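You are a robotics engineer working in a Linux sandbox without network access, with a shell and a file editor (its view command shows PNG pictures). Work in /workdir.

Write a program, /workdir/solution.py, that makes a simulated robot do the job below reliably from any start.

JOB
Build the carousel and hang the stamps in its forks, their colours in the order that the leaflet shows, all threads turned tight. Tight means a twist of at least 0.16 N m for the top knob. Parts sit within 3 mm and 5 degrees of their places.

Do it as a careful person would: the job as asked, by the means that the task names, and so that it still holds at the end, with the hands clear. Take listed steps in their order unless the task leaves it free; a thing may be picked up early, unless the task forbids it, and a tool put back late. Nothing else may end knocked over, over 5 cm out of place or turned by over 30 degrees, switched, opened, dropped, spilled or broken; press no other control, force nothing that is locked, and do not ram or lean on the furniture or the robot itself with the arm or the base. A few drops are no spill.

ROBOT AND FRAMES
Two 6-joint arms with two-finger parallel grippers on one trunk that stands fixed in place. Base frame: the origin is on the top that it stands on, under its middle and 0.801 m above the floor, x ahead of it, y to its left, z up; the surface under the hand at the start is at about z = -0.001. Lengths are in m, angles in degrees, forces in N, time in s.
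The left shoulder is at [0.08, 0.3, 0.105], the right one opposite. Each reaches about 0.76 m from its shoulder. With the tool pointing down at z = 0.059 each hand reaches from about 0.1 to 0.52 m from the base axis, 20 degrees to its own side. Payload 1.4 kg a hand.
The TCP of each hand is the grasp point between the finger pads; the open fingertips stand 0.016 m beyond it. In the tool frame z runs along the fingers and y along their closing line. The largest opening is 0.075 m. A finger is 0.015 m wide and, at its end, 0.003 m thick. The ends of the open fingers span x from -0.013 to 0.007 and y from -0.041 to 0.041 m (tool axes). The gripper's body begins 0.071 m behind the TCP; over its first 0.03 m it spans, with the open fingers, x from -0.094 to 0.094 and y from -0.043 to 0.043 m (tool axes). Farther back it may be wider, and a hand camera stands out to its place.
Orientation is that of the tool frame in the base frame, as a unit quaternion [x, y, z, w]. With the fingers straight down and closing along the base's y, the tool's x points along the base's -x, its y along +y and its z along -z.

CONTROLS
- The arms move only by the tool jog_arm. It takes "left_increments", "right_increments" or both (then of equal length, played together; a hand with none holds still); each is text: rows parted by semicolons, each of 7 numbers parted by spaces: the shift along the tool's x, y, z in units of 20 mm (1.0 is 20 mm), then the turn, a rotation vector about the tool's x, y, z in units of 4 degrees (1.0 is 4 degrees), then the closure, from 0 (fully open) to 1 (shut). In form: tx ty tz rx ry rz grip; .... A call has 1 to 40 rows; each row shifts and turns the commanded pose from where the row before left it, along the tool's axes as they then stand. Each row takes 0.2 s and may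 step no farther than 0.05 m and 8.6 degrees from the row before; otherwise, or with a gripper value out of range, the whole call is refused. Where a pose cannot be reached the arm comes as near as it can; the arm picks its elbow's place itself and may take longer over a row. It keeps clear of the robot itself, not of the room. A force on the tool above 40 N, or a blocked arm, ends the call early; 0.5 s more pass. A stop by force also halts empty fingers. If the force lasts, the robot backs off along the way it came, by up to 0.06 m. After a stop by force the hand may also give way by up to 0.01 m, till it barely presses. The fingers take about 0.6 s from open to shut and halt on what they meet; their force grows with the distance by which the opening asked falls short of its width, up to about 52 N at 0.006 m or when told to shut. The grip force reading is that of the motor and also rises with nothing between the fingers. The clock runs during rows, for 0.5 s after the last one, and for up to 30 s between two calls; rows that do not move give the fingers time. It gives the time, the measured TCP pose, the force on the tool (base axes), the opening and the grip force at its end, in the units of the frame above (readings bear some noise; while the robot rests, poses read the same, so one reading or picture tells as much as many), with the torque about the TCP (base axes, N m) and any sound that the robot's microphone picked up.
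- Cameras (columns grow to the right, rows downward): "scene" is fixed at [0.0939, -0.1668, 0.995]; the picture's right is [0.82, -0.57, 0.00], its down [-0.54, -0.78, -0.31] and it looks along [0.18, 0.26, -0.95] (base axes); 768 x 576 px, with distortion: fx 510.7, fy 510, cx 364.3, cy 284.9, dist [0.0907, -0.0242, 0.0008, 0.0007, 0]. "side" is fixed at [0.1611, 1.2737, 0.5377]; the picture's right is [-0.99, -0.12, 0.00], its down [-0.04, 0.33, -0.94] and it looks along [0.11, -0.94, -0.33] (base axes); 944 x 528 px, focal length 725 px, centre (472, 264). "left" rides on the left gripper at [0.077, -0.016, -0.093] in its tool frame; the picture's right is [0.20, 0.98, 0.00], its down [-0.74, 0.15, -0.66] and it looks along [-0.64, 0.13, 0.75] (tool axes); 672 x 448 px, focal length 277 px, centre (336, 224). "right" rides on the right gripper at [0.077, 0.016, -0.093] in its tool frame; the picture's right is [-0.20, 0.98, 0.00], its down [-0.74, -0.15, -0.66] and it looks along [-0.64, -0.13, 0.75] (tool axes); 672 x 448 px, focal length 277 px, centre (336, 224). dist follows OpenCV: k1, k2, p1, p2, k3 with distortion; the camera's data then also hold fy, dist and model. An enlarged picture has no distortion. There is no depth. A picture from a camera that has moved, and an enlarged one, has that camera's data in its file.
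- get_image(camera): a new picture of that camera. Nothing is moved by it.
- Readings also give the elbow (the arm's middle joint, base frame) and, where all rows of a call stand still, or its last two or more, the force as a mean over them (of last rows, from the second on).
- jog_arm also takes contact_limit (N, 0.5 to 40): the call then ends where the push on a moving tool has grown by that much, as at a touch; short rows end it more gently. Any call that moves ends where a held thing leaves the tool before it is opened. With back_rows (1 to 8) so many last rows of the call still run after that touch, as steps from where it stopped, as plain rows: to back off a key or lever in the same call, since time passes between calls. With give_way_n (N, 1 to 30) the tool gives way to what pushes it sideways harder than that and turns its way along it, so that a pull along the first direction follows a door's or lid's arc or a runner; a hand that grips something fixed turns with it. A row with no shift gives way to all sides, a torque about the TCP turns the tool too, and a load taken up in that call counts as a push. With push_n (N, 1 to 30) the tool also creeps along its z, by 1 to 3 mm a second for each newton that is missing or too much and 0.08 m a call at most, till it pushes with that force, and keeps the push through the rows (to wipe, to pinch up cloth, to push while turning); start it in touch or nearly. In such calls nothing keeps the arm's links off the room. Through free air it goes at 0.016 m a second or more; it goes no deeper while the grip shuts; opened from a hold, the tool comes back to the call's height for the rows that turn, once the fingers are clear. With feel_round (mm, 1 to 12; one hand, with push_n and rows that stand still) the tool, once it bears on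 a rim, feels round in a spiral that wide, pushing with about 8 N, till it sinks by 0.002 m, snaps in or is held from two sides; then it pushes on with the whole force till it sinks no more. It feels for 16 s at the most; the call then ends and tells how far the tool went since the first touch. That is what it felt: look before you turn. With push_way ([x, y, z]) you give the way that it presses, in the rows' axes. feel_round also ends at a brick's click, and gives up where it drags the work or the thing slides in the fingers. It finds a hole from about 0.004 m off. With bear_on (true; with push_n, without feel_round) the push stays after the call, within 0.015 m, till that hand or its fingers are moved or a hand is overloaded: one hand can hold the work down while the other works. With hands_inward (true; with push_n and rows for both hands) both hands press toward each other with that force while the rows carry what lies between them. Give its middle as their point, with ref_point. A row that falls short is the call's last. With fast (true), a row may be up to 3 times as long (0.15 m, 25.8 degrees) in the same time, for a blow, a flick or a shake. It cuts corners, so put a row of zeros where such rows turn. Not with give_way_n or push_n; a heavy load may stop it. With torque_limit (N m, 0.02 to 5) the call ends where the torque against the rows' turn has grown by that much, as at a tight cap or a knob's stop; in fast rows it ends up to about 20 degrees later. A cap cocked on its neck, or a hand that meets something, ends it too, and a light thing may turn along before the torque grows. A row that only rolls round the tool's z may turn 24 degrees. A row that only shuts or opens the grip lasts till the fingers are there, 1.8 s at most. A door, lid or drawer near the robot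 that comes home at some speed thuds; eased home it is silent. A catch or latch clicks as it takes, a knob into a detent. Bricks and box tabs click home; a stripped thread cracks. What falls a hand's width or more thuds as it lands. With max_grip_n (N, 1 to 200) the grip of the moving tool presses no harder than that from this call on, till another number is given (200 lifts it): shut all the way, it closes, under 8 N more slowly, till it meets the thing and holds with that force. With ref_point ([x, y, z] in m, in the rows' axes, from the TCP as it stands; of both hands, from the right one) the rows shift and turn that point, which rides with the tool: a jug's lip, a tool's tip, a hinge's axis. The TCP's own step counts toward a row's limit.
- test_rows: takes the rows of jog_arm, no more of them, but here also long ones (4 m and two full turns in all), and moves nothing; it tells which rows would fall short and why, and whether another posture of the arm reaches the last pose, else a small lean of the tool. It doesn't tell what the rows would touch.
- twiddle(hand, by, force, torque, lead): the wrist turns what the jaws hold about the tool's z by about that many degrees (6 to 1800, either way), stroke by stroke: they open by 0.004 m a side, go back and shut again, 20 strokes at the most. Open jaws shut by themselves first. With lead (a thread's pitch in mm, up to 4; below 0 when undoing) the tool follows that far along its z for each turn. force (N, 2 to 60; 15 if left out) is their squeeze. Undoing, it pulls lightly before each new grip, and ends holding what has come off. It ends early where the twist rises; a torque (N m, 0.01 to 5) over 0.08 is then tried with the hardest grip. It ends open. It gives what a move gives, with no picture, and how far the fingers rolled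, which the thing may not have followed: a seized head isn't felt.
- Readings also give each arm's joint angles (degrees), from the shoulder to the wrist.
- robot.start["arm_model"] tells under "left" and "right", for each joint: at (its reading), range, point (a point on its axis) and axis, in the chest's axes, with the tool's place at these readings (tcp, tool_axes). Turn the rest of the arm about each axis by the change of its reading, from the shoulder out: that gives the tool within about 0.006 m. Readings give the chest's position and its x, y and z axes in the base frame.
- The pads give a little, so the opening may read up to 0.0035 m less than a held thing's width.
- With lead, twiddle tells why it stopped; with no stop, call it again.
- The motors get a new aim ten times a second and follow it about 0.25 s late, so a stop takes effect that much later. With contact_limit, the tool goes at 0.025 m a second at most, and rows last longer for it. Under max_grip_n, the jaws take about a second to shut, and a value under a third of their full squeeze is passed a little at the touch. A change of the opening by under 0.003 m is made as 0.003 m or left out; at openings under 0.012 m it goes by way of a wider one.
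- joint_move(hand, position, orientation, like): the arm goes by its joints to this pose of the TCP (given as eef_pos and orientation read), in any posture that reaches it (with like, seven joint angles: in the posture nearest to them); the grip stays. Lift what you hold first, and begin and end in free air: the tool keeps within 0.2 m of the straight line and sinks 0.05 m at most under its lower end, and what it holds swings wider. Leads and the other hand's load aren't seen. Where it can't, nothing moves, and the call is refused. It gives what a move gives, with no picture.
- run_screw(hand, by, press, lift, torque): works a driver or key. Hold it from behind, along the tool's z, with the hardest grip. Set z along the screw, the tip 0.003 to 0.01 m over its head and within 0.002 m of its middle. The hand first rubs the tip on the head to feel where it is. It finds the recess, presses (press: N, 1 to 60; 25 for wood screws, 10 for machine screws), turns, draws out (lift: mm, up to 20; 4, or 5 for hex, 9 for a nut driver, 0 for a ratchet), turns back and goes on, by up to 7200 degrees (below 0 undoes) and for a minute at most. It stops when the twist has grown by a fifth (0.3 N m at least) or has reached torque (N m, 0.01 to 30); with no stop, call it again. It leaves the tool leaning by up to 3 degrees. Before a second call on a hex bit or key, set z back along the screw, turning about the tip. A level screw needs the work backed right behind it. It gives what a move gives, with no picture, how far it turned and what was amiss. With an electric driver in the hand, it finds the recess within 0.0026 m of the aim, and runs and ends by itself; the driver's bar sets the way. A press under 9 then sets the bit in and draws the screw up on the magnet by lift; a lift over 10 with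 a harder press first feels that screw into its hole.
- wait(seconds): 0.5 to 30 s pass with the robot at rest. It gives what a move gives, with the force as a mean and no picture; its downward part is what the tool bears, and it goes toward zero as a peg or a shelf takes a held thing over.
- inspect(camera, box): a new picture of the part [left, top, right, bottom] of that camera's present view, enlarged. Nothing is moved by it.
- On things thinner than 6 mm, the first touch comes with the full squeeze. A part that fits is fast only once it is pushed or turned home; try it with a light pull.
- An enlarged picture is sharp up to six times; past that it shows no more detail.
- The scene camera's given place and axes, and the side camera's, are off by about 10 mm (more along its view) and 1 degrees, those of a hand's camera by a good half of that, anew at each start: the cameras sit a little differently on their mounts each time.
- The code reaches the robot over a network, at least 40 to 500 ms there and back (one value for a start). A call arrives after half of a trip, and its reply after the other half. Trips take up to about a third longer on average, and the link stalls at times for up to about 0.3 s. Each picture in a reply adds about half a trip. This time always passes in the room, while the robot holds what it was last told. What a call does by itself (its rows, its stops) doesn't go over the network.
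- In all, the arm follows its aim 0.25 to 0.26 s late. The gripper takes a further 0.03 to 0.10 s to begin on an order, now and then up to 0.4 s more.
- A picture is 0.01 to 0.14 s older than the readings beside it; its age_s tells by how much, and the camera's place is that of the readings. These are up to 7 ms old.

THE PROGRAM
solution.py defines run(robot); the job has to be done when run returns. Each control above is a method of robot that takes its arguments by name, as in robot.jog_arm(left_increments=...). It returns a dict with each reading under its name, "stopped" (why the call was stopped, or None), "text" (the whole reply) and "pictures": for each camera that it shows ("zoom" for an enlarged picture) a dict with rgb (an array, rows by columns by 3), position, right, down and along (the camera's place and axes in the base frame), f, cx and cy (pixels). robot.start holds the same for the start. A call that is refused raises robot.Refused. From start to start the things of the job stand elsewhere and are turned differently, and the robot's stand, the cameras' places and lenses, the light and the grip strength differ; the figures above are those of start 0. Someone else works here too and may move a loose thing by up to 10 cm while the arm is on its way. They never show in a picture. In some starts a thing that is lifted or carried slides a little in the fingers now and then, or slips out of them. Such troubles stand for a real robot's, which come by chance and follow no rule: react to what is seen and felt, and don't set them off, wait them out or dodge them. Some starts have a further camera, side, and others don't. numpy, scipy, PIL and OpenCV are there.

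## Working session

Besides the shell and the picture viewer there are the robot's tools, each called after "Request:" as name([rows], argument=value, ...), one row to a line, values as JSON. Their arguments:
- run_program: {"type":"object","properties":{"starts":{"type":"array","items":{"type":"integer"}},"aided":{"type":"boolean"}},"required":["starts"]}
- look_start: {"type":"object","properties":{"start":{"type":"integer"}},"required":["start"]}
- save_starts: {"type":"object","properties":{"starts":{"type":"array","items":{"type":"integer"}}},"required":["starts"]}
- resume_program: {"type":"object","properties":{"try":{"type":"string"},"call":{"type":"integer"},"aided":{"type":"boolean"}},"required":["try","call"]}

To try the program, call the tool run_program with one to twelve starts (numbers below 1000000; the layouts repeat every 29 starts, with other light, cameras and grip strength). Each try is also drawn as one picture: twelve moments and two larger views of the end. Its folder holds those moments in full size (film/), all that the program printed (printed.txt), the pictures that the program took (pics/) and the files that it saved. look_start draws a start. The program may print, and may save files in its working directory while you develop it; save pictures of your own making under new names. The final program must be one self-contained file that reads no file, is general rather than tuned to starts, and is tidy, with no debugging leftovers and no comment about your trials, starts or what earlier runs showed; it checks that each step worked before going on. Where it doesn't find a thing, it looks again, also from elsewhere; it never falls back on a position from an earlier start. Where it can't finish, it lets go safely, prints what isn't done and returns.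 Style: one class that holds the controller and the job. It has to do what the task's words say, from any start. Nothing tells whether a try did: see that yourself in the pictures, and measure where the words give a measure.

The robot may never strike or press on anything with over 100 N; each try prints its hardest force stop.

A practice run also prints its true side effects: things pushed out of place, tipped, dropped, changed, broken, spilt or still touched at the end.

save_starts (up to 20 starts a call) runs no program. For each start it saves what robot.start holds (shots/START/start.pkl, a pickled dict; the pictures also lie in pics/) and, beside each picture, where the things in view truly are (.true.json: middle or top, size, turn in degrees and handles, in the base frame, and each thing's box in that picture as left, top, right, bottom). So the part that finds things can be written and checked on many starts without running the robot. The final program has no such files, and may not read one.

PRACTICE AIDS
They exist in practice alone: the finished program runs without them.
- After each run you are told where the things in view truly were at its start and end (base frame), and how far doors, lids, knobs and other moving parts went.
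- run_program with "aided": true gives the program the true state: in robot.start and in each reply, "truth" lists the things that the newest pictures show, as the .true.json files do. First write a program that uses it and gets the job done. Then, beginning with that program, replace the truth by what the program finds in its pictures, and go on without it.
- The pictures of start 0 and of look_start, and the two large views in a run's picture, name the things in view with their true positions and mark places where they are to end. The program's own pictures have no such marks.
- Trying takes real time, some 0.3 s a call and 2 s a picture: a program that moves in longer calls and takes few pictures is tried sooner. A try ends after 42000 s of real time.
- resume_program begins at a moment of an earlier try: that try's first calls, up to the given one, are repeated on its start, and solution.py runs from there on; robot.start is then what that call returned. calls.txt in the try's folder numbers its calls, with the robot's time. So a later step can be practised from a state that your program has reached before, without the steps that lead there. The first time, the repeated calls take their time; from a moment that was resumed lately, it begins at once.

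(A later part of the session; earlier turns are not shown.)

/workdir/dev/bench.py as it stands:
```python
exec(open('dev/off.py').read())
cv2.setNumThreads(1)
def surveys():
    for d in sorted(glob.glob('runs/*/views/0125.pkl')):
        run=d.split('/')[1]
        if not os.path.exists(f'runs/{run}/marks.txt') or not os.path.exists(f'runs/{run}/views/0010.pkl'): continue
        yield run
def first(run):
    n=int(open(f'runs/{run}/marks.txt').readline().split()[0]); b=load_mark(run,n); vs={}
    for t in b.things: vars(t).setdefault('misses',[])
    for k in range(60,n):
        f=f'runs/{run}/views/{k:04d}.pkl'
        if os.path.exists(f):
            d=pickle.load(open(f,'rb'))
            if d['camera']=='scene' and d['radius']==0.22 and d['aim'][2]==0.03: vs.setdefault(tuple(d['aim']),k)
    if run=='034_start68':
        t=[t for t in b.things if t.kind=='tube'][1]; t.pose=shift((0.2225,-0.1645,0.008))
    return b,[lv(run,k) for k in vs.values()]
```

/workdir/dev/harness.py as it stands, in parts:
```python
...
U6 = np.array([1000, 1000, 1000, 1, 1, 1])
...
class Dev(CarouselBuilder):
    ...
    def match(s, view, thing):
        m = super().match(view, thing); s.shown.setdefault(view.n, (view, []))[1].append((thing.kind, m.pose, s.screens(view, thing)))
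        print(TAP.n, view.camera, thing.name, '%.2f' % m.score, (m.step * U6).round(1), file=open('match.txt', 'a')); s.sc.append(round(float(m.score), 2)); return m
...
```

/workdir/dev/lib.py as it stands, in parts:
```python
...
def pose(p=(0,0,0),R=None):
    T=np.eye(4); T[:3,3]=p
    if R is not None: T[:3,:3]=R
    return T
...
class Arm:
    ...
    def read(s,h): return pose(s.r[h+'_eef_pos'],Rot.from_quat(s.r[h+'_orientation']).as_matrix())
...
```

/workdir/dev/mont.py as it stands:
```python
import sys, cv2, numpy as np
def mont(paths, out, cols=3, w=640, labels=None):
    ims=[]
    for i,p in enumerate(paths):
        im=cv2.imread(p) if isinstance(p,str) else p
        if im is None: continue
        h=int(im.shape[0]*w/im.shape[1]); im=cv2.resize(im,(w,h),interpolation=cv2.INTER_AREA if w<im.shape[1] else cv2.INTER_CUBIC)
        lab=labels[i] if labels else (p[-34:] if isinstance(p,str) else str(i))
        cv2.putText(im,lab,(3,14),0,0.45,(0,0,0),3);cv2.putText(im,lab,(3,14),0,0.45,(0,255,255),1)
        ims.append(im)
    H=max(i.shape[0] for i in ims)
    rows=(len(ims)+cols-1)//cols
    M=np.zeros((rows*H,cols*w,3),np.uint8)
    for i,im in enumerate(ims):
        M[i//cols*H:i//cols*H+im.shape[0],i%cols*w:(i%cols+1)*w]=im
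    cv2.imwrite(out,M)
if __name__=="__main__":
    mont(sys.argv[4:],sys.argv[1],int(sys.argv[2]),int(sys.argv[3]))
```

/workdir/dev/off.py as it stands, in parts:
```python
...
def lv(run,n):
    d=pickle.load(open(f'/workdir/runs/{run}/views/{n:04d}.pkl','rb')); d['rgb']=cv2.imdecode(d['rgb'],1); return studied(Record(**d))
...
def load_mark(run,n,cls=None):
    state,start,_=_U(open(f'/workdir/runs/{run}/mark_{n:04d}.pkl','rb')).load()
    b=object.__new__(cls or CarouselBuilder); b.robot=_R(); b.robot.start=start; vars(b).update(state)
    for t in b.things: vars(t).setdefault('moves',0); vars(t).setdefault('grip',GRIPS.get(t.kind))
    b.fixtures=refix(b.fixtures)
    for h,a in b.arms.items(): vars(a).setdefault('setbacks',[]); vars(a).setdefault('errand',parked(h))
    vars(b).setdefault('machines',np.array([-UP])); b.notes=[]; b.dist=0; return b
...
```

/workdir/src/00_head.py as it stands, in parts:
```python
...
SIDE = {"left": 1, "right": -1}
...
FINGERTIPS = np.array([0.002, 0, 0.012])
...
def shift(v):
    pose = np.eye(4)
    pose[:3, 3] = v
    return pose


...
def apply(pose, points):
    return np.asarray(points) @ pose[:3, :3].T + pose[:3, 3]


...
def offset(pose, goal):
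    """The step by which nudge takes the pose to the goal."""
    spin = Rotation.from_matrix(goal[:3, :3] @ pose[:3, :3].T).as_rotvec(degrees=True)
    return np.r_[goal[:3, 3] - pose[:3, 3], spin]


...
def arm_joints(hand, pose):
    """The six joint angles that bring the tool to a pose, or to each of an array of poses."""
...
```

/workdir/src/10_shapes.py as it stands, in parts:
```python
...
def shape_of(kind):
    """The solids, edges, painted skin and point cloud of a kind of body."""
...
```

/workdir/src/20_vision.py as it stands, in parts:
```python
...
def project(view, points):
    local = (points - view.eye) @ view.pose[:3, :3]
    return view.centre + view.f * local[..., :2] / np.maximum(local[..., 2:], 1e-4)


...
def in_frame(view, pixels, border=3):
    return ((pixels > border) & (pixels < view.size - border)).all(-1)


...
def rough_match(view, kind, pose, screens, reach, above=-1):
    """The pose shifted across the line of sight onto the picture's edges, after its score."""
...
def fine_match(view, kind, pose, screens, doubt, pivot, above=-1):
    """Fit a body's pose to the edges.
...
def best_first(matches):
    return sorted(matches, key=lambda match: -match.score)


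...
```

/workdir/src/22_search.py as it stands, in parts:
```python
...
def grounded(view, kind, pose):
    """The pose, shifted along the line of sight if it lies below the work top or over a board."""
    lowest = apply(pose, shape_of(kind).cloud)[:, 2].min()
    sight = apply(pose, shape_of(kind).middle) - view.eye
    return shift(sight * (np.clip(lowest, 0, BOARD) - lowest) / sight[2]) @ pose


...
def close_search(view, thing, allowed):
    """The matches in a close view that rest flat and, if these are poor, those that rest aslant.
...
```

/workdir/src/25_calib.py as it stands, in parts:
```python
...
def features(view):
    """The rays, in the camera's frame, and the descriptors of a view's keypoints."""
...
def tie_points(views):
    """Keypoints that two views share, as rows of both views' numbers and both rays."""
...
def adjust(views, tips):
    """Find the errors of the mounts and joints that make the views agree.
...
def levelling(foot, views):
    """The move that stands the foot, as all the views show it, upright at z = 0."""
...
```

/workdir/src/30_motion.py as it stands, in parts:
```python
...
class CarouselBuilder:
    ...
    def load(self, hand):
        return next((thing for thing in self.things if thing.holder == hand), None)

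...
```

```bash
cd /workdir && cp -r src dev/src_036 && cat dev/off.py dev/harness.py dev/ed.py && ls runs/036_start100 && head -30 runs/036_start100/log.txt && ls runs/036_start100/views | head -100 | tr '\n' ' '
```

```text
import sys,pickle,time,glob,os
os.environ['OPENBLAS_NUM_THREADS']='1'
sys.path.insert(0,'/workdir/dev')
for _f in sorted(glob.glob('/workdir/src/*.py')): pass
exec(compile(''.join(open(_f).read() for _f in sorted(glob.glob('/workdir/src/*.py'))),'src','exec'))
from mont import mont
np.set_printoptions(suppress=True,precision=2,linewidth=170)
def draw(view,kind,pose,screens=(),im=None,col=(0,255,0),above=-1,count=400):
    if im is None: im=(255*(view.rgb[...,::-1]/255.)**0.75).astype('u1').copy()
    p,px,n=outline(view,kind,pose,screens,count,above)
    for u in px: cv2.circle(im,tuple(np.round((u-0.5)*16).astype(int)),10,col,-1,cv2.LINE_AA,4)
    return im
def crop(im,px,pad=20,asp=1.0):
    lo=px.min(0)-pad;hi=px.max(0)+pad;c=(lo+hi)/2;h=max((hi-lo)[1],(hi-lo)[0]/asp)
    return cv2.getRectSubPix(im,(int(h*asp),int(h)),(float(c[0]),float(c[1])))
def readpose(r,h):
    T=shift(r[h+'_eef_pos']);T[:3,:3]=Rotation.from_quat(r[h+'_orientation']).as_matrix(); return T
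def kind_of_truth(t):
    return {'carousel foot':'foot','spacer tube':'tube','top knob':'knob','large wheel':'large wheel','small wheel':'small wheel'}.get(t['name']) or (('large stamp' if sorted(t['size'])[1]>0.034 else 'small stamp') if t['name']=='office stamp' else None)
def truth_pose(t): return shift([*t['centre'][:2],t['foot_top_z'][0]])@turn(UP,t['yaw'])
def lv(run,n):
    d=pickle.load(open(f'/workdir/runs/{run}/views/{n:04d}.pkl','rb')); d['rgb']=cv2.imdecode(d['rgb'],1); return studied(Record(**d))
U6=np.array([1000,1000,1000,1,1,1])
class _R:
    class Refused(Exception): pass
class _U(pickle.Unpickler):
    def find_class(s,m,n):
        try: return super().find_class(m,n)
        except Exception: return _R.Refused
def load_mark(run,n,cls=None):
    state,start,_=_U(open(f'/workdir/runs/{run}/mark_{n:04d}.pkl','rb')).load()
    b=object.__new__(cls or CarouselBuilder); b.robot=_R(); b.robot.start=start; vars(b).update(state)
    for t in b.things: vars(t).setdefault('moves',0); vars(t).setdefault('grip',GRIPS.get(t.kind))
    b.fixtures=refix(b.fixtures)
    for h,a in b.arms.items(): vars(a).setdefault('setbacks',[]); vars(a).setdefault('errand',parked(h))
    vars(b).setdefault('machines',np.array([-UP])); b.notes=[]; b.dist=0; return b
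import re
def at(run,mark,n):
    b=load_mark(run,mark); 
    for l in open(f'runs/{run}/replies.txt'):
        if int(l.split()[0])>n: break
        if 'left_eef_pos' in l: last=l
    for h in SIDE:
        for k in ('_eef_pos','_orientation','_width'): b.reply[h+k]=eval(re.search(h+k+r': (\[.*?\]|[\d.]+)',last)[1])
    return b

from scipy.spatial import HalfspaceIntersection
from scipy.optimize import linprog
def corners(pl):
    r=linprog([0,0,0,-1],A_ub=np.c_[pl[:,:3],np.ones(len(pl))],b_ub=-pl[:,3],bounds=[(None,None)]*4); return HalfspaceIntersection(pl,r.x[:3]).intersections
def refix(fx):
    if len(fx)!=10: return fx
    pl=fx[5]; c=corners(pl); ax=-pl[pl[:,0].argmin(),:3]; ay=np.cross(UP,ax); o=c[(c@(ax+ay+UP)).argmin()]+0.02*ax+0.125*ay
    D=shift(o+0.125*UP); D[:3,:3]=np.c_[-ay,UP,-ax]; return robot_fixtures(np.eye(4))+desk_fixtures(D)
def atn(run,n): return at(run,max(int(l.split()[0]) for l in open(f'/workdir/runs/{run}/marks.txt') if int(l.split()[0])<=n),n)


# ===================================================================== dev harness
import os, sys, time, pickle, traceback
np.set_printoptions(suppress=True, precision=2, linewidth=200)
U6 = np.array([1000, 1000, 1000, 1, 1, 1])
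class Tap:
    def __init__(s, robot):
        s.r = robot; s.start = robot.start; s.Refused = robot.Refused; s.n = 0; s.np = 0; s.truth = robot.start.get('truth'); s.t = 0
        s.f = open('replies.txt', 'w', buffering=1)
    def __getattr__(s, name):
        def call(**k):
            r = getattr(s.r, name)(**k); s.n += 1
            if r.get('truth'): s.truth = r['truth']
            if name in ('inspect', 'get_image'): s.np += 1
            elif name == 'test_rows': print(s.n, name, r['text'], file=s.f)
            else:
                s.t = r.get('time_s', s.t)
                print(s.n, name, {a: (b.count(';') + 1 if 'incr' in a else b) for a, b in k.items()}, r['text'].replace('\n', ' | '), file=s.f)
                if 'out of reach' in r['text']: log('STOPPED short', r['text'].split('as the arm can')[1].split('\n')[0][:110])
                if r.get('stopped'): log('STOPPED', r['stopped'][:110])
                for key in r:
                    if 'sound' in key or 'heard' in key: log('SOUND', key, r[key])
            return r
        return call
TAP = None; MARKS = True; STOP = None
def log(*a): print('[%d t%.0f c%.0f]' % (TAP.n, TAP.t, time.process_time()), *a)
def overlay(view, items, name):
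    im = (255 * (view.rgb[..., ::-1] / 255.) ** 0.75).astype('u1').copy()
    for (kind, pose, screens), col in zip(items, [(255, 0, 255), (0, 255, 0), (255, 255, 0)] * 9):
        for u in outline(view, kind, pose, screens, 260)[1]: cv2.circle(im, tuple(int(x) for x in np.round((u - 0.5) * 16)), 13, col, -1, cv2.LINE_AA, 4)
    os.makedirs('ov', exist_ok=True)
    cv2.imwrite('ov/%04d_%s_%s.jpg' % (getattr(view, 'n', TAP.n), view.camera, name.replace(' ', '_')), im[::-1, ::-1] if view.camera in SIDE else im)
class Dev(CarouselBuilder):
    def snap(s, *a):
        v = super().snap(*a); v.n = TAP.n
        os.makedirs('views', exist_ok=True)
        pickle.dump({**vars(v), 'rgb': cv2.imencode('.jpg', v.rgb, [1, 96])[1]}, open('views/%04d.pkl' % v.n, 'wb'))
        return v
    def play(s, hand, postures, *a, **k):
        before = s.arms[hand].aim.copy(); ok = super().play(hand, postures, *a, **k)
        print(TAP.n, SIDE[hand], int(ok), *np.round(np.r_[s.arms[hand].aim, s.joints(hand), postures[-1], postures[-2] if len(postures) > 1 else before], 3), file=open('joints.txt', 'a'))
        return ok
    def find(s, thing, views):
        ok = super().find(thing, views)
        log('find', thing.name, ok, ok and (apply(thing.pose, shape_of(thing.kind).middle) * 1000, round(lean(thing.pose))))
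        return ok
    def match(s, view, thing):
        m = super().match(view, thing); s.shown.setdefault(view.n, (view, []))[1].append((thing.kind, m.pose, s.screens(view, thing)))
        print(TAP.n, view.camera, thing.name, '%.2f' % m.score, (m.step * U6).round(1), file=open('match.txt', 'a')); s.sc.append(round(float(m.score), 2)); return m
    def shows(s, view, thing):
        s.shown = {}; s.sc = []; r = super().shows(view, thing); log(' shows', thing.name, r, s.sc); s.shown = {}; return r
    def measure(s, cameras, thing, *a, **k):
        s.shown = {}; s.sc = []; r = super().measure(cameras, thing, *a, **k)
        for view, items in s.shown.values(): overlay(view, items, thing.name if thing else 'carousel')
        s.shown = {}; return r
    def sight_rod(s, *a):
        try: r = super().sight_rod(*a)
        except RuntimeError: log(' rod unseen', s.sc); raise
        log(' rod', (r[:3, 3] * 1000).round(1), 'lean %.1f' % lean(r), s.sc); return r
    def confirm_on_rod(s, *a):
        s.shown = {}; s.sc = []
        try: super().confirm_on_rod(*a)
        finally:
            for view, items in s.shown.values(): overlay(view, items, a[1].name)
            log(' onrod', s.sc); s.shown = {}
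    def let_down(s, hand, thing, low, stride):
        s.lags = []; r = super().let_down(hand, thing, low, stride); log(' down', round(low * 1000), r, s.lags); return r
    def glide(s, hand, goal, *a):
        r = super().glide(hand, goal, *a); vars(s).setdefault('lags', []).append(round(float((s.tool(hand) - goal)[2, 3]) * 1000, 1)); return r
    def find_turn(s, view, wheel):
        a = bearing(wheel.pose[:3, 0]); super().find_turn(view, wheel); log(' turn', wheel.name, round(wrap(bearing(wheel.pose[:3, 0]) - a)))
    def sight_fork(s, hand, stamp, goal):
        try: r = super().sight_fork(hand, stamp, goal)
        except RuntimeError: log(' fork unseen', s.sc); raise
        R = turn(UP, -goal.fork)[:3, :3]; log(' fork', (R @ r[:3] * 1000).round(1), (R @ r[3:]).round(1), s.sc); return r
    def thread_left(s, hand):
        a = s.foot.pose[:3, 3].copy(); r = super().thread_left(hand); s.tl = ('left %.1f' % (r * 1000), s.sc, ((s.foot.pose[:3, 3] - a) * 1000).round(1)); return r
    def stroke(s, hand, tilt, facings, *a):
        r = super().stroke(hand, tilt, facings, *a); log(' stroke', hand, tilt, round(facings[0] - facings[-1]), r, *s.tl); return r
    def act(s):
        if MARKS and s.order: s.mark('%04d' % (TAP.n + 1))
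        if STOP and STOP(s): return False
        return super().act()
    def steer(s, hand, goal, *a, **k):
        n = TAP.n; r = super().steer(hand, goal, *a, **k); print(TAP.n, 'steer', TAP.n - n, (offset(s.tool(hand), goal) * U6).round(1), file=open('match.txt', 'a')); return r
    def see(s, hand, thing):
        a = s.pose_of(thing) @ shift(shape_of(thing.kind).middle); r = super().see(hand, thing); log(' see', thing.name, s.sc, (offset(a, s.pose_of(thing) @ shift(shape_of(thing.kind).middle)) * U6).round(1)); return r
    def pick(s, p, *a):
        a_, b = p.tool, p.goal.pose @ inv(p.grasp)
        log('PICK', p.thing.name, p.hand, 'cost %.1f' % p.cost, 'grip %.0f/%.0f' % (p.grip.height * 1000, p.grip.spread * 1000), 'pick %.0f/%.0f place %.0f/%.0f' % (wrap(bearing(a_[:3, 1]) - 90), 180 - lean(a_), wrap(bearing(b[:3, 1]) - 90), 180 - lean(b)), (p.tool[:3, 3] * 1000).round(), (p.goal.pose[:3, 3] * 1000).round(), p.goal.spin)
        return super().pick(p, *a)
    def put_down(s, thing, goal):
        log('PUT DOWN', thing.name, (goal.pose[:3, 3] * 1000).round(), round(lean(goal.pose))); return super().put_down(thing, goal)
    def mark(s, name):
        s.reply = s.robot.wait(seconds=0.5); print(TAP.n, name, file=open('marks.txt', 'a'))
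        pickle.dump(({k: v for k, v in vars(s).items() if k not in ('robot', 'troubles')}, s.robot.start, TAP.n), open('mark_%s.pkl' % name, 'wb'))
class _U(pickle.Unpickler):
    def find_class(s, m, n):
        try: return super().find_class(m, n)
        except Exception: return RuntimeError
def begin(robot, resume=None):
    global TAP
    sys.stdout = open('log.txt', 'w', buffering=1); cv2.setNumThreads(1)
    TAP = Tap(robot)
    if resume:
        state, TAP.start, TAP.n = _U(open('/workdir/runs/' + resume, 'rb')).load(); state.pop('troubles', 0)
    b = Dev(TAP)
    b.shown = {}
    if resume:
        if 'plan' in state: state['order'] = state.pop('plan')
        vars(b).update(state); vars(b).setdefault('unseen', [])
        for a in b.arms.values(): a.aim = a.aim - vars(a).pop('lag', 0)
        if not hasattr(b.foot, 'holder'):
            for t in b.things: t.holder = None
            b.floor, b.caution = PEGS, 0; b.foot.pose = shift(apply(b.foot.pose, 0.05 * UP) - 0.05 * UP)
        for t in b.things:
            for k, v in dict(grip=GRIPS.get(t.kind), fork=None, doubtful=False, rounds=0, moves=0, misses=[]).items(): vars(t).setdefault(k, v)
        for h, a in b.arms.items(): vars(a).setdefault('way_out', []); vars(a).setdefault('setbacks', []); vars(a).setdefault('errand', parked(h))
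        if 'unchecked' not in state: b.unchecked = b.loose()
    return b
def sub(path, old, new, count=1):
    s=open(path).read(); assert s.count(old)>=1,(path,old); open(path,'w').write(s.replace(old,new) if count==0 else s.replace(old,new,count))
def between(path, a, b, new):
    s=open(path).read(); i=s.index(a); j=s.index(b,i) if b else len(s); open(path,'w').write(s[:i]+new+s[j:])
H,S,V,F,C,M,N,P,J=['/workdir/src/'+x+'.py' for x in ('00_head','10_shapes','20_vision','22_search','25_calib','30_motion','40_sense','50_handle','60_job')]
calls.txt
film
film.png
joints.txt
log.txt
mark_0150.pkl
mark_0213.pkl
mark_0252.pkl
mark_0308.pkl
mark_0456.pkl
mark_0525.pkl
mark_0673.pkl
mark_0744.pkl
mark_0839.pkl
mark_0958.pkl
mark_1009.pkl
marks.txt
match.txt
ov
pics
printed.txt
replies.txt
solution.py
views
[17 t12 c1] find foot True (array([304.27, 226.13, 103.93]), 0)
[135 t130 c20] find red stamp True (array([262.12, 441.02,  42.17]), 1)
[136 t130 c21] find orange stamp True (array([293.92, 524.22,  41.86]), 1)
[137 t130 c22] find yellow stamp True (array([213.18, 583.74,  40.56]), 1)
[138 t130 c23] find green stamp True (array([162.38, 552.78,  40.24]), 1)
[139 t130 c23] find blue stamp True (array([171.93, 429.21,  41.93]), 1)
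[140 t130 c24] find black stamp True (array([346.45, 352.9 ,  42.01]), 1)
[141 t130 c25] find white stamp True (array([280.6 , 595.17,  41.36]), 1)
[142 t130 c26] find purple stamp True (array([158.61, 500.57,  40.99]), 1)
[143 t130 c26] find teal stamp True (array([214.93, 358.23,  41.76]), 1)
[144 t130 c27] find pink stamp True (array([242.67, 507.64,  42.22]), 1)
[145 t130 c28] find large wheel True (array([337.82,  41.59,  17.08]), 180)
[146 t130 c28] find small wheel True (array([ 396.14, -108.09,   17.09]), 180)
[147 t130 c29] find tube True (array([ 248.23, -137.63,   42.22]), 1)
[148 t130 c29] find tube True (array([169.88,  88.32,  42.2 ]), 1)
[149 t130 c30] find knob True (array([183.52,  17.37,  21.72]), 0)
[200 t163 c35] PICK tube left cost 4.7 grip 57/16 pick -60/57 place -1/57 [ 247. -134.   67.] [307. 230.  70.] 0
[205 t188 c36]  see tube [0.83] [ 1.6  1.2 12.  -0.6  0.4  0.3]
[207 t190 c36]  see tube [0.78] [-0.3  1.5  0.1  0.1  0.1 -0. ]
[212 t195 c36]  see tube [0.78] [ 0.3 -0.2  0.1  0.4 -0.8 -0.3]
[219 t208 c37]  rod [ -0.3  -6.8 221.8] lean 0.8 [0.75, 0.62, 0.86, 0.68]
[223 t212 c37]  rod [  0.9   0.3 212.2] lean 0.5 [0.77, 0.73, 0.89, 0.67]
[226 t213 c37]  rod [  0.3   0.2 209.9] lean 0.1 [0.77, 0.76, 0.89, 0.64]
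[231 t219 c37]  down 199 True [0.1, -0.3, 0.3, 0.2, 1.4]
[233 t219 c37]  rod [ -0.3   0.3 199.9] lean 0.4 [0.79, 0.88, 0.78, 0.53]
[238 t225 c38]  down 188 True [0.1, 0.8, 1.3, 0.8, 0.8]
[248 t235 c38]  down 59 True [0.4, 1.9, 2.0, 1.8, 2.5, 2.0, 0.9, 1.2, 0.2, 1.1]
[251 t239 c38]  onrod [0.74]
[273 t259 c42] PICK large wheel right cost 24.4 grip 14/16 pick 70/35 place 70/35 [337.  39.  18.] [ 220. -240.   26.] 0
[277 t274 c43]  see large wheel [0.27] [0. 0. 0. 0. 0. 0.]
0007.pkl 0008.pkl 0009.pkl 0010.pkl 0011.pkl 0012.pkl 0013.pkl 0014.pkl 0015.pkl 0016.pkl 0017.pkl 0018.pkl 0019.pkl 0022.pkl 0023.pkl 0026.pkl 0029.pkl 0032.pkl 0033.pkl 0036.pkl 0039.pkl 0042.pkl 0043.pkl 0046.pkl 0049.pkl 0052.pkl 0053.pkl 0056.pkl 0059.pkl 0062.pkl 0063.pkl 0066.pkl 0072.pkl 0073.pkl 0076.pkl 0079.pkl 0082.pkl 0083.pkl 0086.pkl 0089.pkl 0092.pkl 0093.pkl 0096.pkl 0099.pkl 0102.pkl 0103.pkl 0106.pkl 0109.pkl 0112.pkl 0113.pkl 0116.pkl 0120.pkl 0121.pkl 0122.pkl 0123.pkl 0124.pkl 0125.pkl 0126.pkl 0127.pkl 0128.pkl 0129.pkl 0130.pkl 0131.pkl 0132.pkl 0133.pkl 0134.pkl 0135.pkl 0136.pkl 0137.pkl 0138.pkl 0139.pkl 0140.pkl 0141.pkl 0142.pkl 0143.pkl 0144.pkl 0145.pkl 0146.pkl 0147.pkl 0148.pkl 0149.pkl 0205.pkl 0207.pkl 0212.pkl 0218.pkl 0219.pkl 0222.pkl 0223.pkl 0225.pkl 0226.pkl 0232.pkl 0233.pkl 0251.pkl 0258.pkl 0277.pkl 0280.pkl 0281.pkl 0284.pkl 0285.pkl 0286.pkl 
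```

```bash
cd /workdir && for r in runs/03[456]_*; do echo $r; grep -A1 PICK $r/log.txt | grep -v '^--' | paste - - | awk '{print}' | sed -E 's/.*PICK ([a-z ]+) (left|right) cost.*place [^ ]+ (\[[^]]*\]).*see [a-z ]+ (\[[^]]*\]) (\[[^]]*\])/\2 \3 \4 \5/' | python3 -c "
import sys,re,numpy as np
np.set_printoptions(precision=1,suppress=True)
d={'left':[],'right':[]}
for l in sys.stdin:
    m=re.match(r'(left|right) \[(.*?)\] \[(.*?)\] \[(.*?)\]',l)
    if m and float(m[3])>0.45: d[m[1]].append([float(x) for x in m[4].split()][:3])
print('   ',*[(h,len(v),np.median(v,0),np.abs(v).max(0)) for h,v in d.items() if v])
"; done; grep -c . runs/036_start100/log.txt; grep ' see ' runs/036_start100/log.txt | head -30
```

```text
runs/034_start58
    ('left', 19, array([ 1. , -1.4,  1.4]), array([2.2, 2.8, 3.8])) ('right', 6, array([1.1, 0.1, 0.6]), array([3.6, 5.1, 6.5]))
runs/034_start59
    ('left', 22, array([ 0.8, -0.1,  2.2]), array([2.5, 2.8, 4.5])) ('right', 2, array([-0.6, -1.9,  0.3]), array([0.8, 2.3, 0.8]))
runs/034_start63
    ('left', 3, array([-0.1, -2.7, -2.6]), array([0.4, 2.9, 4.1])) ('right', 5, array([-4.2, -0.7, -0.4]), array([11.9,  2. ,  4.5]))
runs/034_start67
    ('left', 13, array([ 0.9, -1. ,  1.8]), array([1.8, 2.8, 4.8])) ('right', 7, array([1.2, 0.7, 0.1]), array([1.7, 4.6, 6. ]))
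runs/034_start68
    ('left', 11, array([1.1, 0.4, 2.8]), array([2.1, 4. , 5.1])) ('right', 9, array([ 2.2, -0.6,  0.9]), array([7.1, 8.1, 9.2]))
runs/035_start64
    ('left', 17, array([ 0.4, -0.4,  2.4]), array([3.7, 3. , 4.5])) ('right', 4, array([-0.5,  1.5,  1.3]), array([1.3, 4.9, 2.6]))
runs/035_start66
    ('left', 19, array([-0.4, -0.3,  2.4]), array([2.4, 2.8, 4.7])) ('right', 13, array([-0.2, -0.3, -0.1]), array([1.7, 2.5, 3.4]))
runs/035_start68
    ('left', 20, array([0.9, 0.5, 3.1]), array([3.5, 3.2, 6.2])) ('right', 5, array([-0.5,  1.3,  0.3]), array([2. , 4. , 5.9]))
runs/035_start70
    ('left', 19, array([0.9, 0.6, 3.7]), array([3.2, 4. , 7.3])) ('right', 6, array([-0.5,  0.4, -0.1]), array([1.5, 1.8, 2.6]))
runs/035_start92
    ('left', 27, array([ 0.7, -1.1,  2.4]), array([3.5, 4.3, 5.6])) ('right', 7, array([ 0.6,  2.9, -0.5]), array([1.9, 4.7, 6. ]))
runs/036_start100
    ('left', 3, array([-0.5,  1.6,  3.8]), array([ 3.1,  3.4, 12. ]))
runs/036_start88
    ('left', 19, array([ 0.9, -0.8,  2.8]), array([3.1, 3.2, 4.4]))
runs/036_start90
    ('left', 21, array([ 0.7, -0.2,  1.4]), array([2.2, 2.2, 4.6])) ('right', 1, array([ 1.6, -0.2,  0.5]), array([1.6, 0.2, 0.5]))
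runs/036_start94
    ('left', 17, array([0.6, 0.2, 3.1]), array([2.3, 4.3, 5. ])) ('right', 4, array([ 0.9,  1.8, -1.1]), array([1.8, 4.6, 3.1]))
180
[205 t188 c36]  see tube [0.83] [ 1.6  1.2 12.  -0.6  0.4  0.3]
[207 t190 c36]  see tube [0.78] [-0.3  1.5  0.1  0.1  0.1 -0. ]
[212 t195 c36]  see tube [0.78] [ 0.3 -0.2  0.1  0.4 -0.8 -0.3]
[277 t274 c43]  see large wheel [0.27] [0. 0. 0. 0. 0. 0.]
[361 t319 c57]  see large wheel [0.3] [0. 0. 0. 0. 0. 0.]
[578 t442 c83]  see large wheel [0.27] [0. 0. 0. 0. 0. 0.]
[803 t570 c112]  see large wheel [0.7] [-0.5  1.6 -7.8 -1.1  0.7  0.1]
[805 t573 c112]  see large wheel [0.71] [ 1.2  1.  -0.9  0.   0.   0.4]
[889 t627 c129]  see large wheel [0.27] [0. 0. 0. 0. 0. 0.]
[1001 t690 c143]  see large wheel [0.75] [-3.1  3.4  3.8 -0.5 -0.   0.2]
[1003 t693 c143]  see large wheel [0.79] [ 0.6  1.4  0.8  0.2  0.  -0. ]
[1008 t699 c144]  see large wheel [0.8] [-0.3 -2.4  0.4 -0.1  0.  -0.1]
```

```bash
cd /workdir && cat > dev/cal.py <<'EOF'
exec(open('/workdir/dev/bench.py').read())
def calviews(run):
    n=int(open(f'runs/{run}/marks.txt').readline().split()[0]); b=load_mark(run,n); views=[]; seen={'left':[],'right':[]}; last=None
    for k in range(1,n):
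        f=f'runs/{run}/views/{k:04d}.pkl'
        if not os.path.exists(f): continue
        d=pickle.load(open(f,'rb'))
        if d['camera']=='scene':
            if seen['right']: break
            if d['radius'] in (0.22,0.14): views.append(lv(run,k))
            else: last=lv(run,k)
            continue
        v=lv(run,k); arm=b.arms[v.camera]; v.mount=arm.told_mount; v.joints=arm_joints(v.camera,v.told@inv(v.mount))
        if d['radius']==1: views.append(v)
        else:
            tool=v.pose@inv(v.mount)
            g=[rough_match(v,"open jaws",shift(dd*v.pose[:3,2])@tool,(),0.018,-0.014)[1] for dd in np.linspace(-0.015,0.015,7)]
            m=best_first(fine_match(v,"open jaws",x,(),[0.005]*3+[0.5]*3,FINGERTIPS,-0.014) for x in g)[0]
            seen[v.camera].append((m.score,apply(inv(v.pose)@m.pose,FINGERTIPS)))
    tips={h:(b.arms[h].told_mount,np.median([p for _,p in sorted(seen[h],key=lambda q:-q[0])[:3]],0)) for h in SIDE}
    m=close_search(last,b.foot,lambda p:True)[0][0]
    return b,views,tips,grounded(last,'foot',m.pose)
EOF
cat > /tmp/c.py <<'EOF'
exec(open('/workdir/dev/cal.py').read())
for run in sys.argv[1:]:
    b,views,tips,foot0=calviews(run)
    errors,points=adjust(views,tips)
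    se=views[0].pose@inv(views[0].told); foot=se@foot0
    vs=[v for v in views if in_frame(v,project(v,foot[:3,3]))]
    level=levelling(foot,vs)
    print(run,'scene told',views[0].told[:3,3],'err',errors['scene']*U6,'level',offset(foot,level@foot)*U6)
    for h in SIDE: e=errors[h].reshape(3,6); print(' ',h,e[0]*U6,e[1],e[2]*U6)
    f=inv(level)@shift((level@foot)[:3,3]*(1,1,0))
    print('  foot z in level',(level@foot)[2,3]*1000)
    for v in vs:
        m=fine_match(v,'foot',rough_match(v,'foot',f,(),0.02)[1],(),[0.015]*3+[2,2,0.1],shape_of('foot').middle)
        if m.score>0.4: print('   ',v.camera,v.n,'%.2f'%m.score,offset(f,m.pose)*U6)
    P=apply(level,points); t=P[(np.abs(P[:,2])<0.04)&(P[:,0]>0.1)&(P[:,0]<0.55)&(np.abs(P[:,1])<0.7)]
    print('  table pts',len(t),np.percentile(t[:,2],[10,25,50,75,90])*1000)
EOF
python3 /tmp/c.py 036_start100 036_start94
```

```text
036_start100 scene told [ 0.25 -0.09  1.08] err [19.98  2.48  9.86 -0.31  0.69  0.97] level [-0.11  0.2  10.32 -0.64 -0.34  0.  ]
  left [-11.82  -2.66  11.36   0.19  -0.06   0.91] [-0.49  1.12 -0.86  0.98 -1.38 -0.28] [ 1.81  7.07  3.5  -0.01  0.38  0.04]
  right [-0.4   3.31  5.13 -0.02  0.35  0.63] [ 0.26 -0.27  0.17 -0.63  0.55 -2.25] [-4.03 -7.34 -4.6  -0.14 -0.62  0.02]
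  foot z in level 18.275644274524524
    scene 9 0.72 [ 0.28  0.76 14.32  0.78  0.37 -0.  ]
    scene 10 0.72 [ 0.21  0.81 14.12  0.99  0.33 -0.  ]
    scene 14 0.70 [ 0.25  0.69 14.79  0.5   0.41 -0.  ]
    scene 15 0.73 [ 0.26  0.71 15.16 -0.55  0.56  0.  ]
    left 26 0.83 [-0.64  6.84  5.31 -0.7   1.08  0.  ]
    left 32 0.62 [-0.91  6.03  5.25 -0.79  0.77  0.  ]
    left 46 0.74 [-1.9   3.8   5.67 -0.8   0.96  0.  ]
    left 56 0.75 [-2.46  4.87  6.05 -0.64  1.11 -0.  ]
    left 66 0.72 [ 0.68  2.94  3.57 -1.02  0.76 -0.  ]
    right 79 0.73 [-0.73 -5.3   1.3  -0.2  -0.34  0.  ]
    right 82 0.68 [-0.57 -1.91 -0.7   0.07  0.22  0.  ]
    right 86 0.75 [ 0.69 -5.78 -0.79 -0.31 -0.42  0.  ]
    right 89 0.76 [ 1.07 -7.89  0.8  -0.06 -0.53 -0.  ]
    right 92 0.70 [ -0.35 -11.84   0.05  -0.59  -0.82   0.  ]
    right 96 0.80 [  0.17 -10.85   0.31  -0.52  -0.3   -0.  ]
    right 99 0.76 [  3.1  -10.69   1.14  -0.29  -0.46  -0.  ]
    right 102 0.75 [ 4.72 -9.94  0.64 -0.11 -0.57  0.  ]
    right 106 0.72 [ 3.29 -5.79  0.74  0.   -0.85 -0.  ]
    right 112 0.71 [  2.19 -12.06   1.59  -0.64  -0.24  -0.  ]
    right 116 0.49 [ -1.86 -12.97   1.29  -0.86  -0.09  -0.  ]
  table pts 294 [-3.48 -1.15  8.55 13.19 16.08]
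036_start94 scene told [0.09 0.03 1.09] err [15.92 -5.45  2.4  -0.47  0.69 -0.11] level [-0.    0.    0.47 -0.15 -0.49  0.  ]
  left [-8.08  0.8   7.3   0.01  0.01 -0.23] [ 0.29  0.56 -1.   -0.75  0.01 -1.57] [-2.27  0.54  0.26  0.17 -0.29 -0.03]
  right [-6.44  0.75  0.05  0.08  0.62 -0.08] [-0.42  0.24 -0.88  0.71 -0.37  1.77] [ 0.5   0.06 -0.53 -0.22  0.06 -0.04]
  foot z in level 0.45958032107057595
    scene 9 0.82 [ 0.13  0.2  -0.41  1.22 -0.47 -0.  ]
    scene 10 0.81 [ 0.02 -0.03  0.27  0.03 -0.29 -0.  ]
    scene 14 0.82 [-0.09  0.03  0.24  0.03 -0.32 -0.  ]
    scene 15 0.81 [ 0.04  0.03  0.1   0.01 -0.29  0.  ]
    left 22 0.87 [ 1.02 -1.6  -2.12 -0.02 -0.32  0.  ]
    left 36 0.61 [-0.46 -0.11 -0.46  0.14  0.15 -0.  ]
    left 56 0.57 [ 0.6   1.01 -0.4  -0.01  0.04 -0.  ]
    left 62 0.63 [ 0.23  0.63 -0.47 -0.12  0.17 -0.  ]
    left 66 0.70 [-0.5  -0.13  0.42 -0.01  0.13  0.  ]
    right 72 0.72 [-0.13  1.32 -0.26  0.26 -0.14  0.  ]
    right 76 0.75 [ 0.12  2.24 -0.55 -0.1   0.16 -0.  ]
    right 79 0.62 [ 0.23  2.1  -0.97 -0.02  0.16 -0.  ]
    right 89 0.72 [ 1.03  2.31 -0.08  0.33 -0.17 -0.  ]
    right 92 0.73 [ 0.56  2.35 -0.36  0.28  0.19 -0.  ]
    right 96 0.78 [ 0.39  1.11 -0.17  0.04  0.03 -0.  ]
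    right 99 0.70 [ 0.35  0.92 -0.16 -0.04  0.1   0.  ]
    right 109 0.51 [-0.   -0.1   0.02 -0.08  0.06  0.  ]
    right 112 0.88 [-0.04  1.4  -0.41 -0.05  0.21 -0.  ]
    right 116 0.66 [-0.3   2.33 -0.23  0.16  0.45  0.  ]
  table pts 689 [ 4.23  6.68  7.71  9.31 13.31]
```

```bash
cd /workdir && cat > /tmp/c2.py <<'EOF'
exec(open('/workdir/dev/cal.py').read())
def resid(views,ties):
    i,j=ties[:,:2].astype(int).T; poses=np.array([v.pose for v in views]); focal=np.array([min(v.f,800) for v in views])
    a=np.einsum("nij,nj->ni",poses[i,:3,:3],ties[:,2:5]); b=np.einsum("nij,nj->ni",poses[j,:3,:3],ties[:,5:]); base=poses[j,:3,3]-poses[i,:3,3]
    return (np.cross(a,b)*base).sum(1)/np.hypot(norm(np.cross(b,base),axis=1)/focal[i],norm(np.cross(base,a),axis=1)/focal[j])
for run in sys.argv[1:]:
    b,views,tips,foot0=calviews(run)
    ties=tie_points(views); tie_points0=tie_points; tie_points=lambda v:ties
    errors,points=adjust(views,tips); tie_points=tie_points0
    r=resid(views,ties); cam=np.array([v.camera[0] for v in views]); g=np.char.add(cam[ties[:,0].astype(int)],cam[ties[:,1].astype(int)])
    print(run,{k:(int((g==k).sum()),int((np.abs(r[g==k])<0.6).sum()),round(float(np.median(np.abs(r[g==k]))),2)) for k in set(g.tolist())}, {h:tips[h][1]*1000 for h in tips})
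EOF
python3 /tmp/c2.py 036_start100 036_start94 036_start90 036_start88
```

```text
036_start100 {'sl': (2894, 1859, 0.23), 'rr': (1844, 1492, 0.2), 'lr': (2333, 716, 1.24), 'sr': (1418, 139, 12.22), 'll': (2862, 2511, 0.13)} {'left': array([  6.83, -13.17, 114.73]), 'right': array([ -2.93,  -7.44, 127.33])}
036_start94 {'sl': (1718, 1306, 0.17), 'rr': (1882, 1645, 0.17), 'lr': (3139, 2034, 0.24), 'sr': (1506, 799, 0.44), 'll': (2304, 2023, 0.14)} {'left': array([  1.08, -12.69, 120.5 ]), 'right': array([ -2.6 , -15.44, 126.87])}
036_start90 {'sl': (1546, 886, 0.32), 'rr': (1530, 1265, 0.17), 'lr': (1023, 768, 0.15), 'sr': (1786, 623, 9.31), 'll': (1045, 851, 0.15)} {'left': array([  6.24,  -8.26, 134.63]), 'right': array([ -1.64, -16.86, 136.02])}
036_start88 {'sl': (1642, 968, 0.37), 'rr': (1902, 1643, 0.14), 'lr': (1267, 1015, 0.16), 'sr': (1578, 909, 0.35), 'll': (896, 768, 0.14)} {'left': array([  5.34, -18.1 , 129.77]), 'right': array([-10.04, -13.46, 136.86])}
```

```bash
cd /workdir && cat >> dev/cal.py <<'EOF'
def resid(views,ties):
    i,j=ties[:,:2].astype(int).T; poses=np.array([v.pose for v in views]); focal=np.array([min(v.f,800) for v in views])
    a=np.einsum("nij,nj->ni",poses[i,:3,:3],ties[:,2:5]); b=np.einsum("nij,nj->ni",poses[j,:3,:3],ties[:,5:]); base=poses[j,:3,3]-poses[i,:3,3]
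    return (np.cross(a,b)*base).sum(1)/np.hypot(norm(np.cross(b,base),axis=1)/focal[i],norm(np.cross(base,a),axis=1)/focal[j])
EOF
cat > /tmp/c3.py <<'EOF'
exec(open('/workdir/dev/cal.py').read())
run=sys.argv[1]
b,views,tips,foot0=calviews(run)
ties=tie_points(views); tie_points=lambda v:ties
errors,points=adjust(views,tips); r=resid(views,ties)
pairs=Counter((int(a),int(c)) for a,c in ties[:,:2] if views[int(a)].camera=='scene' and views[int(c)].camera=='right')
ims=[]
for (a,c),n in pairs.items():
    k=(ties[:,0]==a)&(ties[:,1]==c); print(views[a].n,views[c].n,n,np.percentile(r[k],[10,50,90]))
for (a,c),n in pairs.most_common()[::6][:6]:
    k=(ties[:,0]==a)&(ties[:,1]==c); row=[]
    for v,rays in ((views[a],ties[k,2:5]),(views[c],ties[k,5:])):
        im=v.rgb[...,::-1].copy()
        for ray,e in zip(rays,r[k]): cv2.circle(im,tuple((v.centre+v.f*ray[:2]/ray[2]).astype(int)),4,(0,255,0) if abs(e)<1 else (0,0,255),-1)
        row.append(cv2.resize(im,(400,280)))
    ims.append(np.hstack(row))
cv2.imwrite('/tmp/m.jpg',np.vstack([np.hstack(ims[k:k+2]) for k in (0,2,4)]))
EOF
python3 /tmp/c3.py 036_start100
```

```text
7 72 19 [-0.59  0.39  3.08]
7 76 13 [-21.85   2.79 105.47]
7 82 12 [-58.68 -23.92  33.4 ]
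7 86 16 [-65.93 -50.94   1.37]
7 92 14 [-150.63    8.47   13.38]
7 106 13 [-152.68  -84.6    62.47]
7 109 12 [-99.76 -25.27  15.69]
7 112 14 [-145.93  -34.7    14.63]
8 72 21 [-0.07  0.33  1.16]
8 79 15 [-19.86  25.9  105.5 ]
8 82 15 [-56.97 -35.83  20.26]
8 86 13 [-59.08 -34.09 102.69]
8 92 13 [-122.74    8.4     8.94]
8 109 12 [-5.1   7.82 23.06]
8 116 13 [-123.35  -35.09    8.95]
9 72 14 [ 11.41  87.96 120.97]
9 79 17 [-25.14  15.87 173.46]
9 82 18 [-59.5   -3.72   4.44]
9 86 16 [-104.67  -10.04   18.16]
9 89 12 [-102.97  -15.14    9.1 ]
9 92 13 [-21.25  15.04  81.25]
9 99 14 [-112.93   86.67  114.64]
9 109 20 [4.14 7.92 8.78]
9 112 13 [-25.26   7.41  39.61]
9 116 14 [-26.72   7.36  39.5 ]
10 96 12 [-3.43 -0.69  3.16]
10 99 13 [ 35.61 134.85 171.92]
11 92 12 [105.07 108.59 135.78]
11 99 13 [101.37 105.52 137.3 ]
12 72 30 [-0.59  0.42  6.65]
12 76 18 [-0.89  0.03 16.87]
12 79 13 [-32.46   1.18  81.79]
12 82 16 [-165.21 -102.76    0.48]
12 86 16 [-99.71 -50.92  11.57]
12 92 16 [-162.57    5.28   17.53]
12 99 12 [-185.99 -150.97  -43.02]
12 102 15 [-198.38 -143.71   -9.8 ]
12 106 12 [-152.87  -86.37    3.93]
12 109 13 [-84.07   4.71   7.92]
12 112 13 [-166.52  -36.53   15.75]
12 116 12 [-123.44  -13.42    4.93]
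13 72 30 [-0.85  0.25  2.07]
13 76 20 [-0.57  0.16 88.79]
13 79 16 [-74.53  -1.09  85.73]
13 82 16 [-84.09 -52.5    0.38]
13 86 13 [-63.94 -44.84  -4.58]
13 92 14 [ 5.35  8.22 10.05]
13 102 12 [-173.44 -102.77  -28.46]
13 106 13 [-159.32 -132.72  -74.5 ]
13 109 14 [-127.33  -44.95   85.04]
13 112 13 [-174.66  -59.53    5.71]
14 72 15 [-23.49  92.84 106.16]
14 79 18 [-56.29  12.34  68.95]
14 82 21 [-103.39  -37.66   13.3 ]
14 86 20 [-58.98 -24.51  16.28]
14 89 12 [-72.01 -19.94   6.58]
14 92 14 [-35.52   9.43  70.24]
14 96 12 [-33.19  -3.91  19.91]
14 99 14 [-135.86   -2.45    3.8 ]
14 102 19 [-93.05  -2.61  21.09]
14 106 13 [-105.71  -23.93    8.56]
14 109 31 [-35.25  -2.48   7.91]
14 112 24 [-48.55  -2.13  46.17]
14 116 16 [-13.4   -0.4   33.49]
15 72 13 [-78.79  95.75 107.07]
15 79 16 [-142.66 -130.39   63.98]
15 92 16 [ -0.38   0.44 180.85]
15 96 12 [-3.55 -2.04  2.2 ]
15 102 14 [-2.58 -2.11 -0.86]
15 109 36 [-3.21 -2.32 -0.58]
15 112 22 [-2.79 -2.2  -0.81]
15 116 15 [-91.22  -4.06   5.13]
16 76 12 [-87.63  13.83 208.16]
16 92 17 [-0.26  0.66 10.32]
16 109 28 [-45.79  -1.31   5.57]
16 116 15 [ -1.24 108.27 130.76]
18 92 13 [-109.22   -6.4    18.53]
18 96 12 [-39.87  -6.06  19.6 ]
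18 99 17 [-153.99   -2.66   -1.64]
18 102 21 [-2.97 -2.12 -1.25]
18 106 12 [-136.35 -114.52  -33.31]
18 109 32 [-3.29 -2.38 -1.12]
18 112 34 [ -2.68  -2.11 123.78]
18 116 13 [-18.54  -4.03   3.09]
19 92 15 [-26.55   0.46  95.46]
19 106 12 [-100.32  -55.28   58.43]
19 109 29 [-34.43  -1.25   4.68]
```

View /tmp/m.jpg

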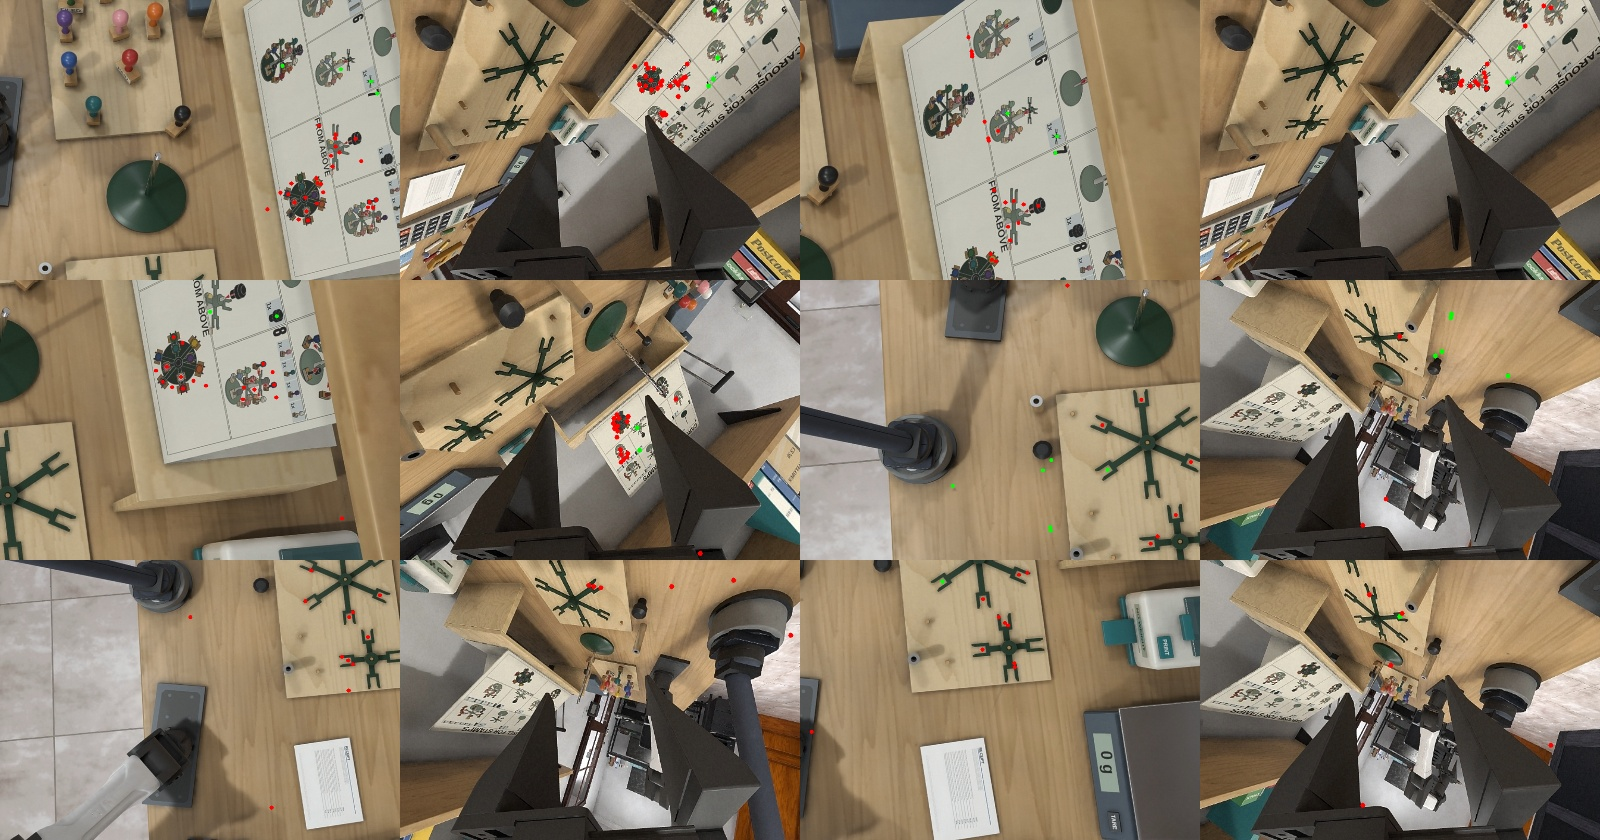

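```bash
cd /workdir && cat > /tmp/prep.py <<'EOF'
exec(open('/workdir/dev/cal.py').read())
os.makedirs('/tmp/cal',exist_ok=True)
for run in list(surveys())[int(sys.argv[1])::2]:
    try:
        b,views,tips,foot0=calviews(run)
        found=[features(v) for v in views]
        for v in views: del v.tones; v.edges={}; v.rgb=cv2.imencode('.png',v.rgb,[16,1])[1]
        pickle.dump((views,tips,foot0,[(r,d.astype(np.float16)) for r,d in found]),open(f'/tmp/cal/{run}.pkl','wb')); print(run,len(views))
    except Exception as e: print(run,'ERR',repr(e))
EOF
(python3 /tmp/prep.py 0 & python3 /tmp/prep.py 1; wait) | tr '\n' ';'; du -sh /tmp/cal; df -h /tmp /workdir
```

```text
018_start6 40;021_start38 40;022_start35 40;022_start37 40;022_start62 40;029_start30 39;029_start42 38;034_start58 40;034_start63 40;034_start68 40;035_start66 40;035_start70 40;036_start100 40;036_start90 40;018_start11 40;021_start34 40;021_start39 40;022_start36 40;022_start40 40;029_start29 40;029_start32 40;029_start43 40;034_start59 40;034_start67 40;035_start64 40;035_start68 40;035_start92 39;036_start88 40;036_start94 40;852M	/tmp/cal
Filesystem      Size  Used Avail Use% Mounted on
/dev/vda        252G   20G   63G  24% /
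/dev/vda        252G   20G   63G  24% /
```

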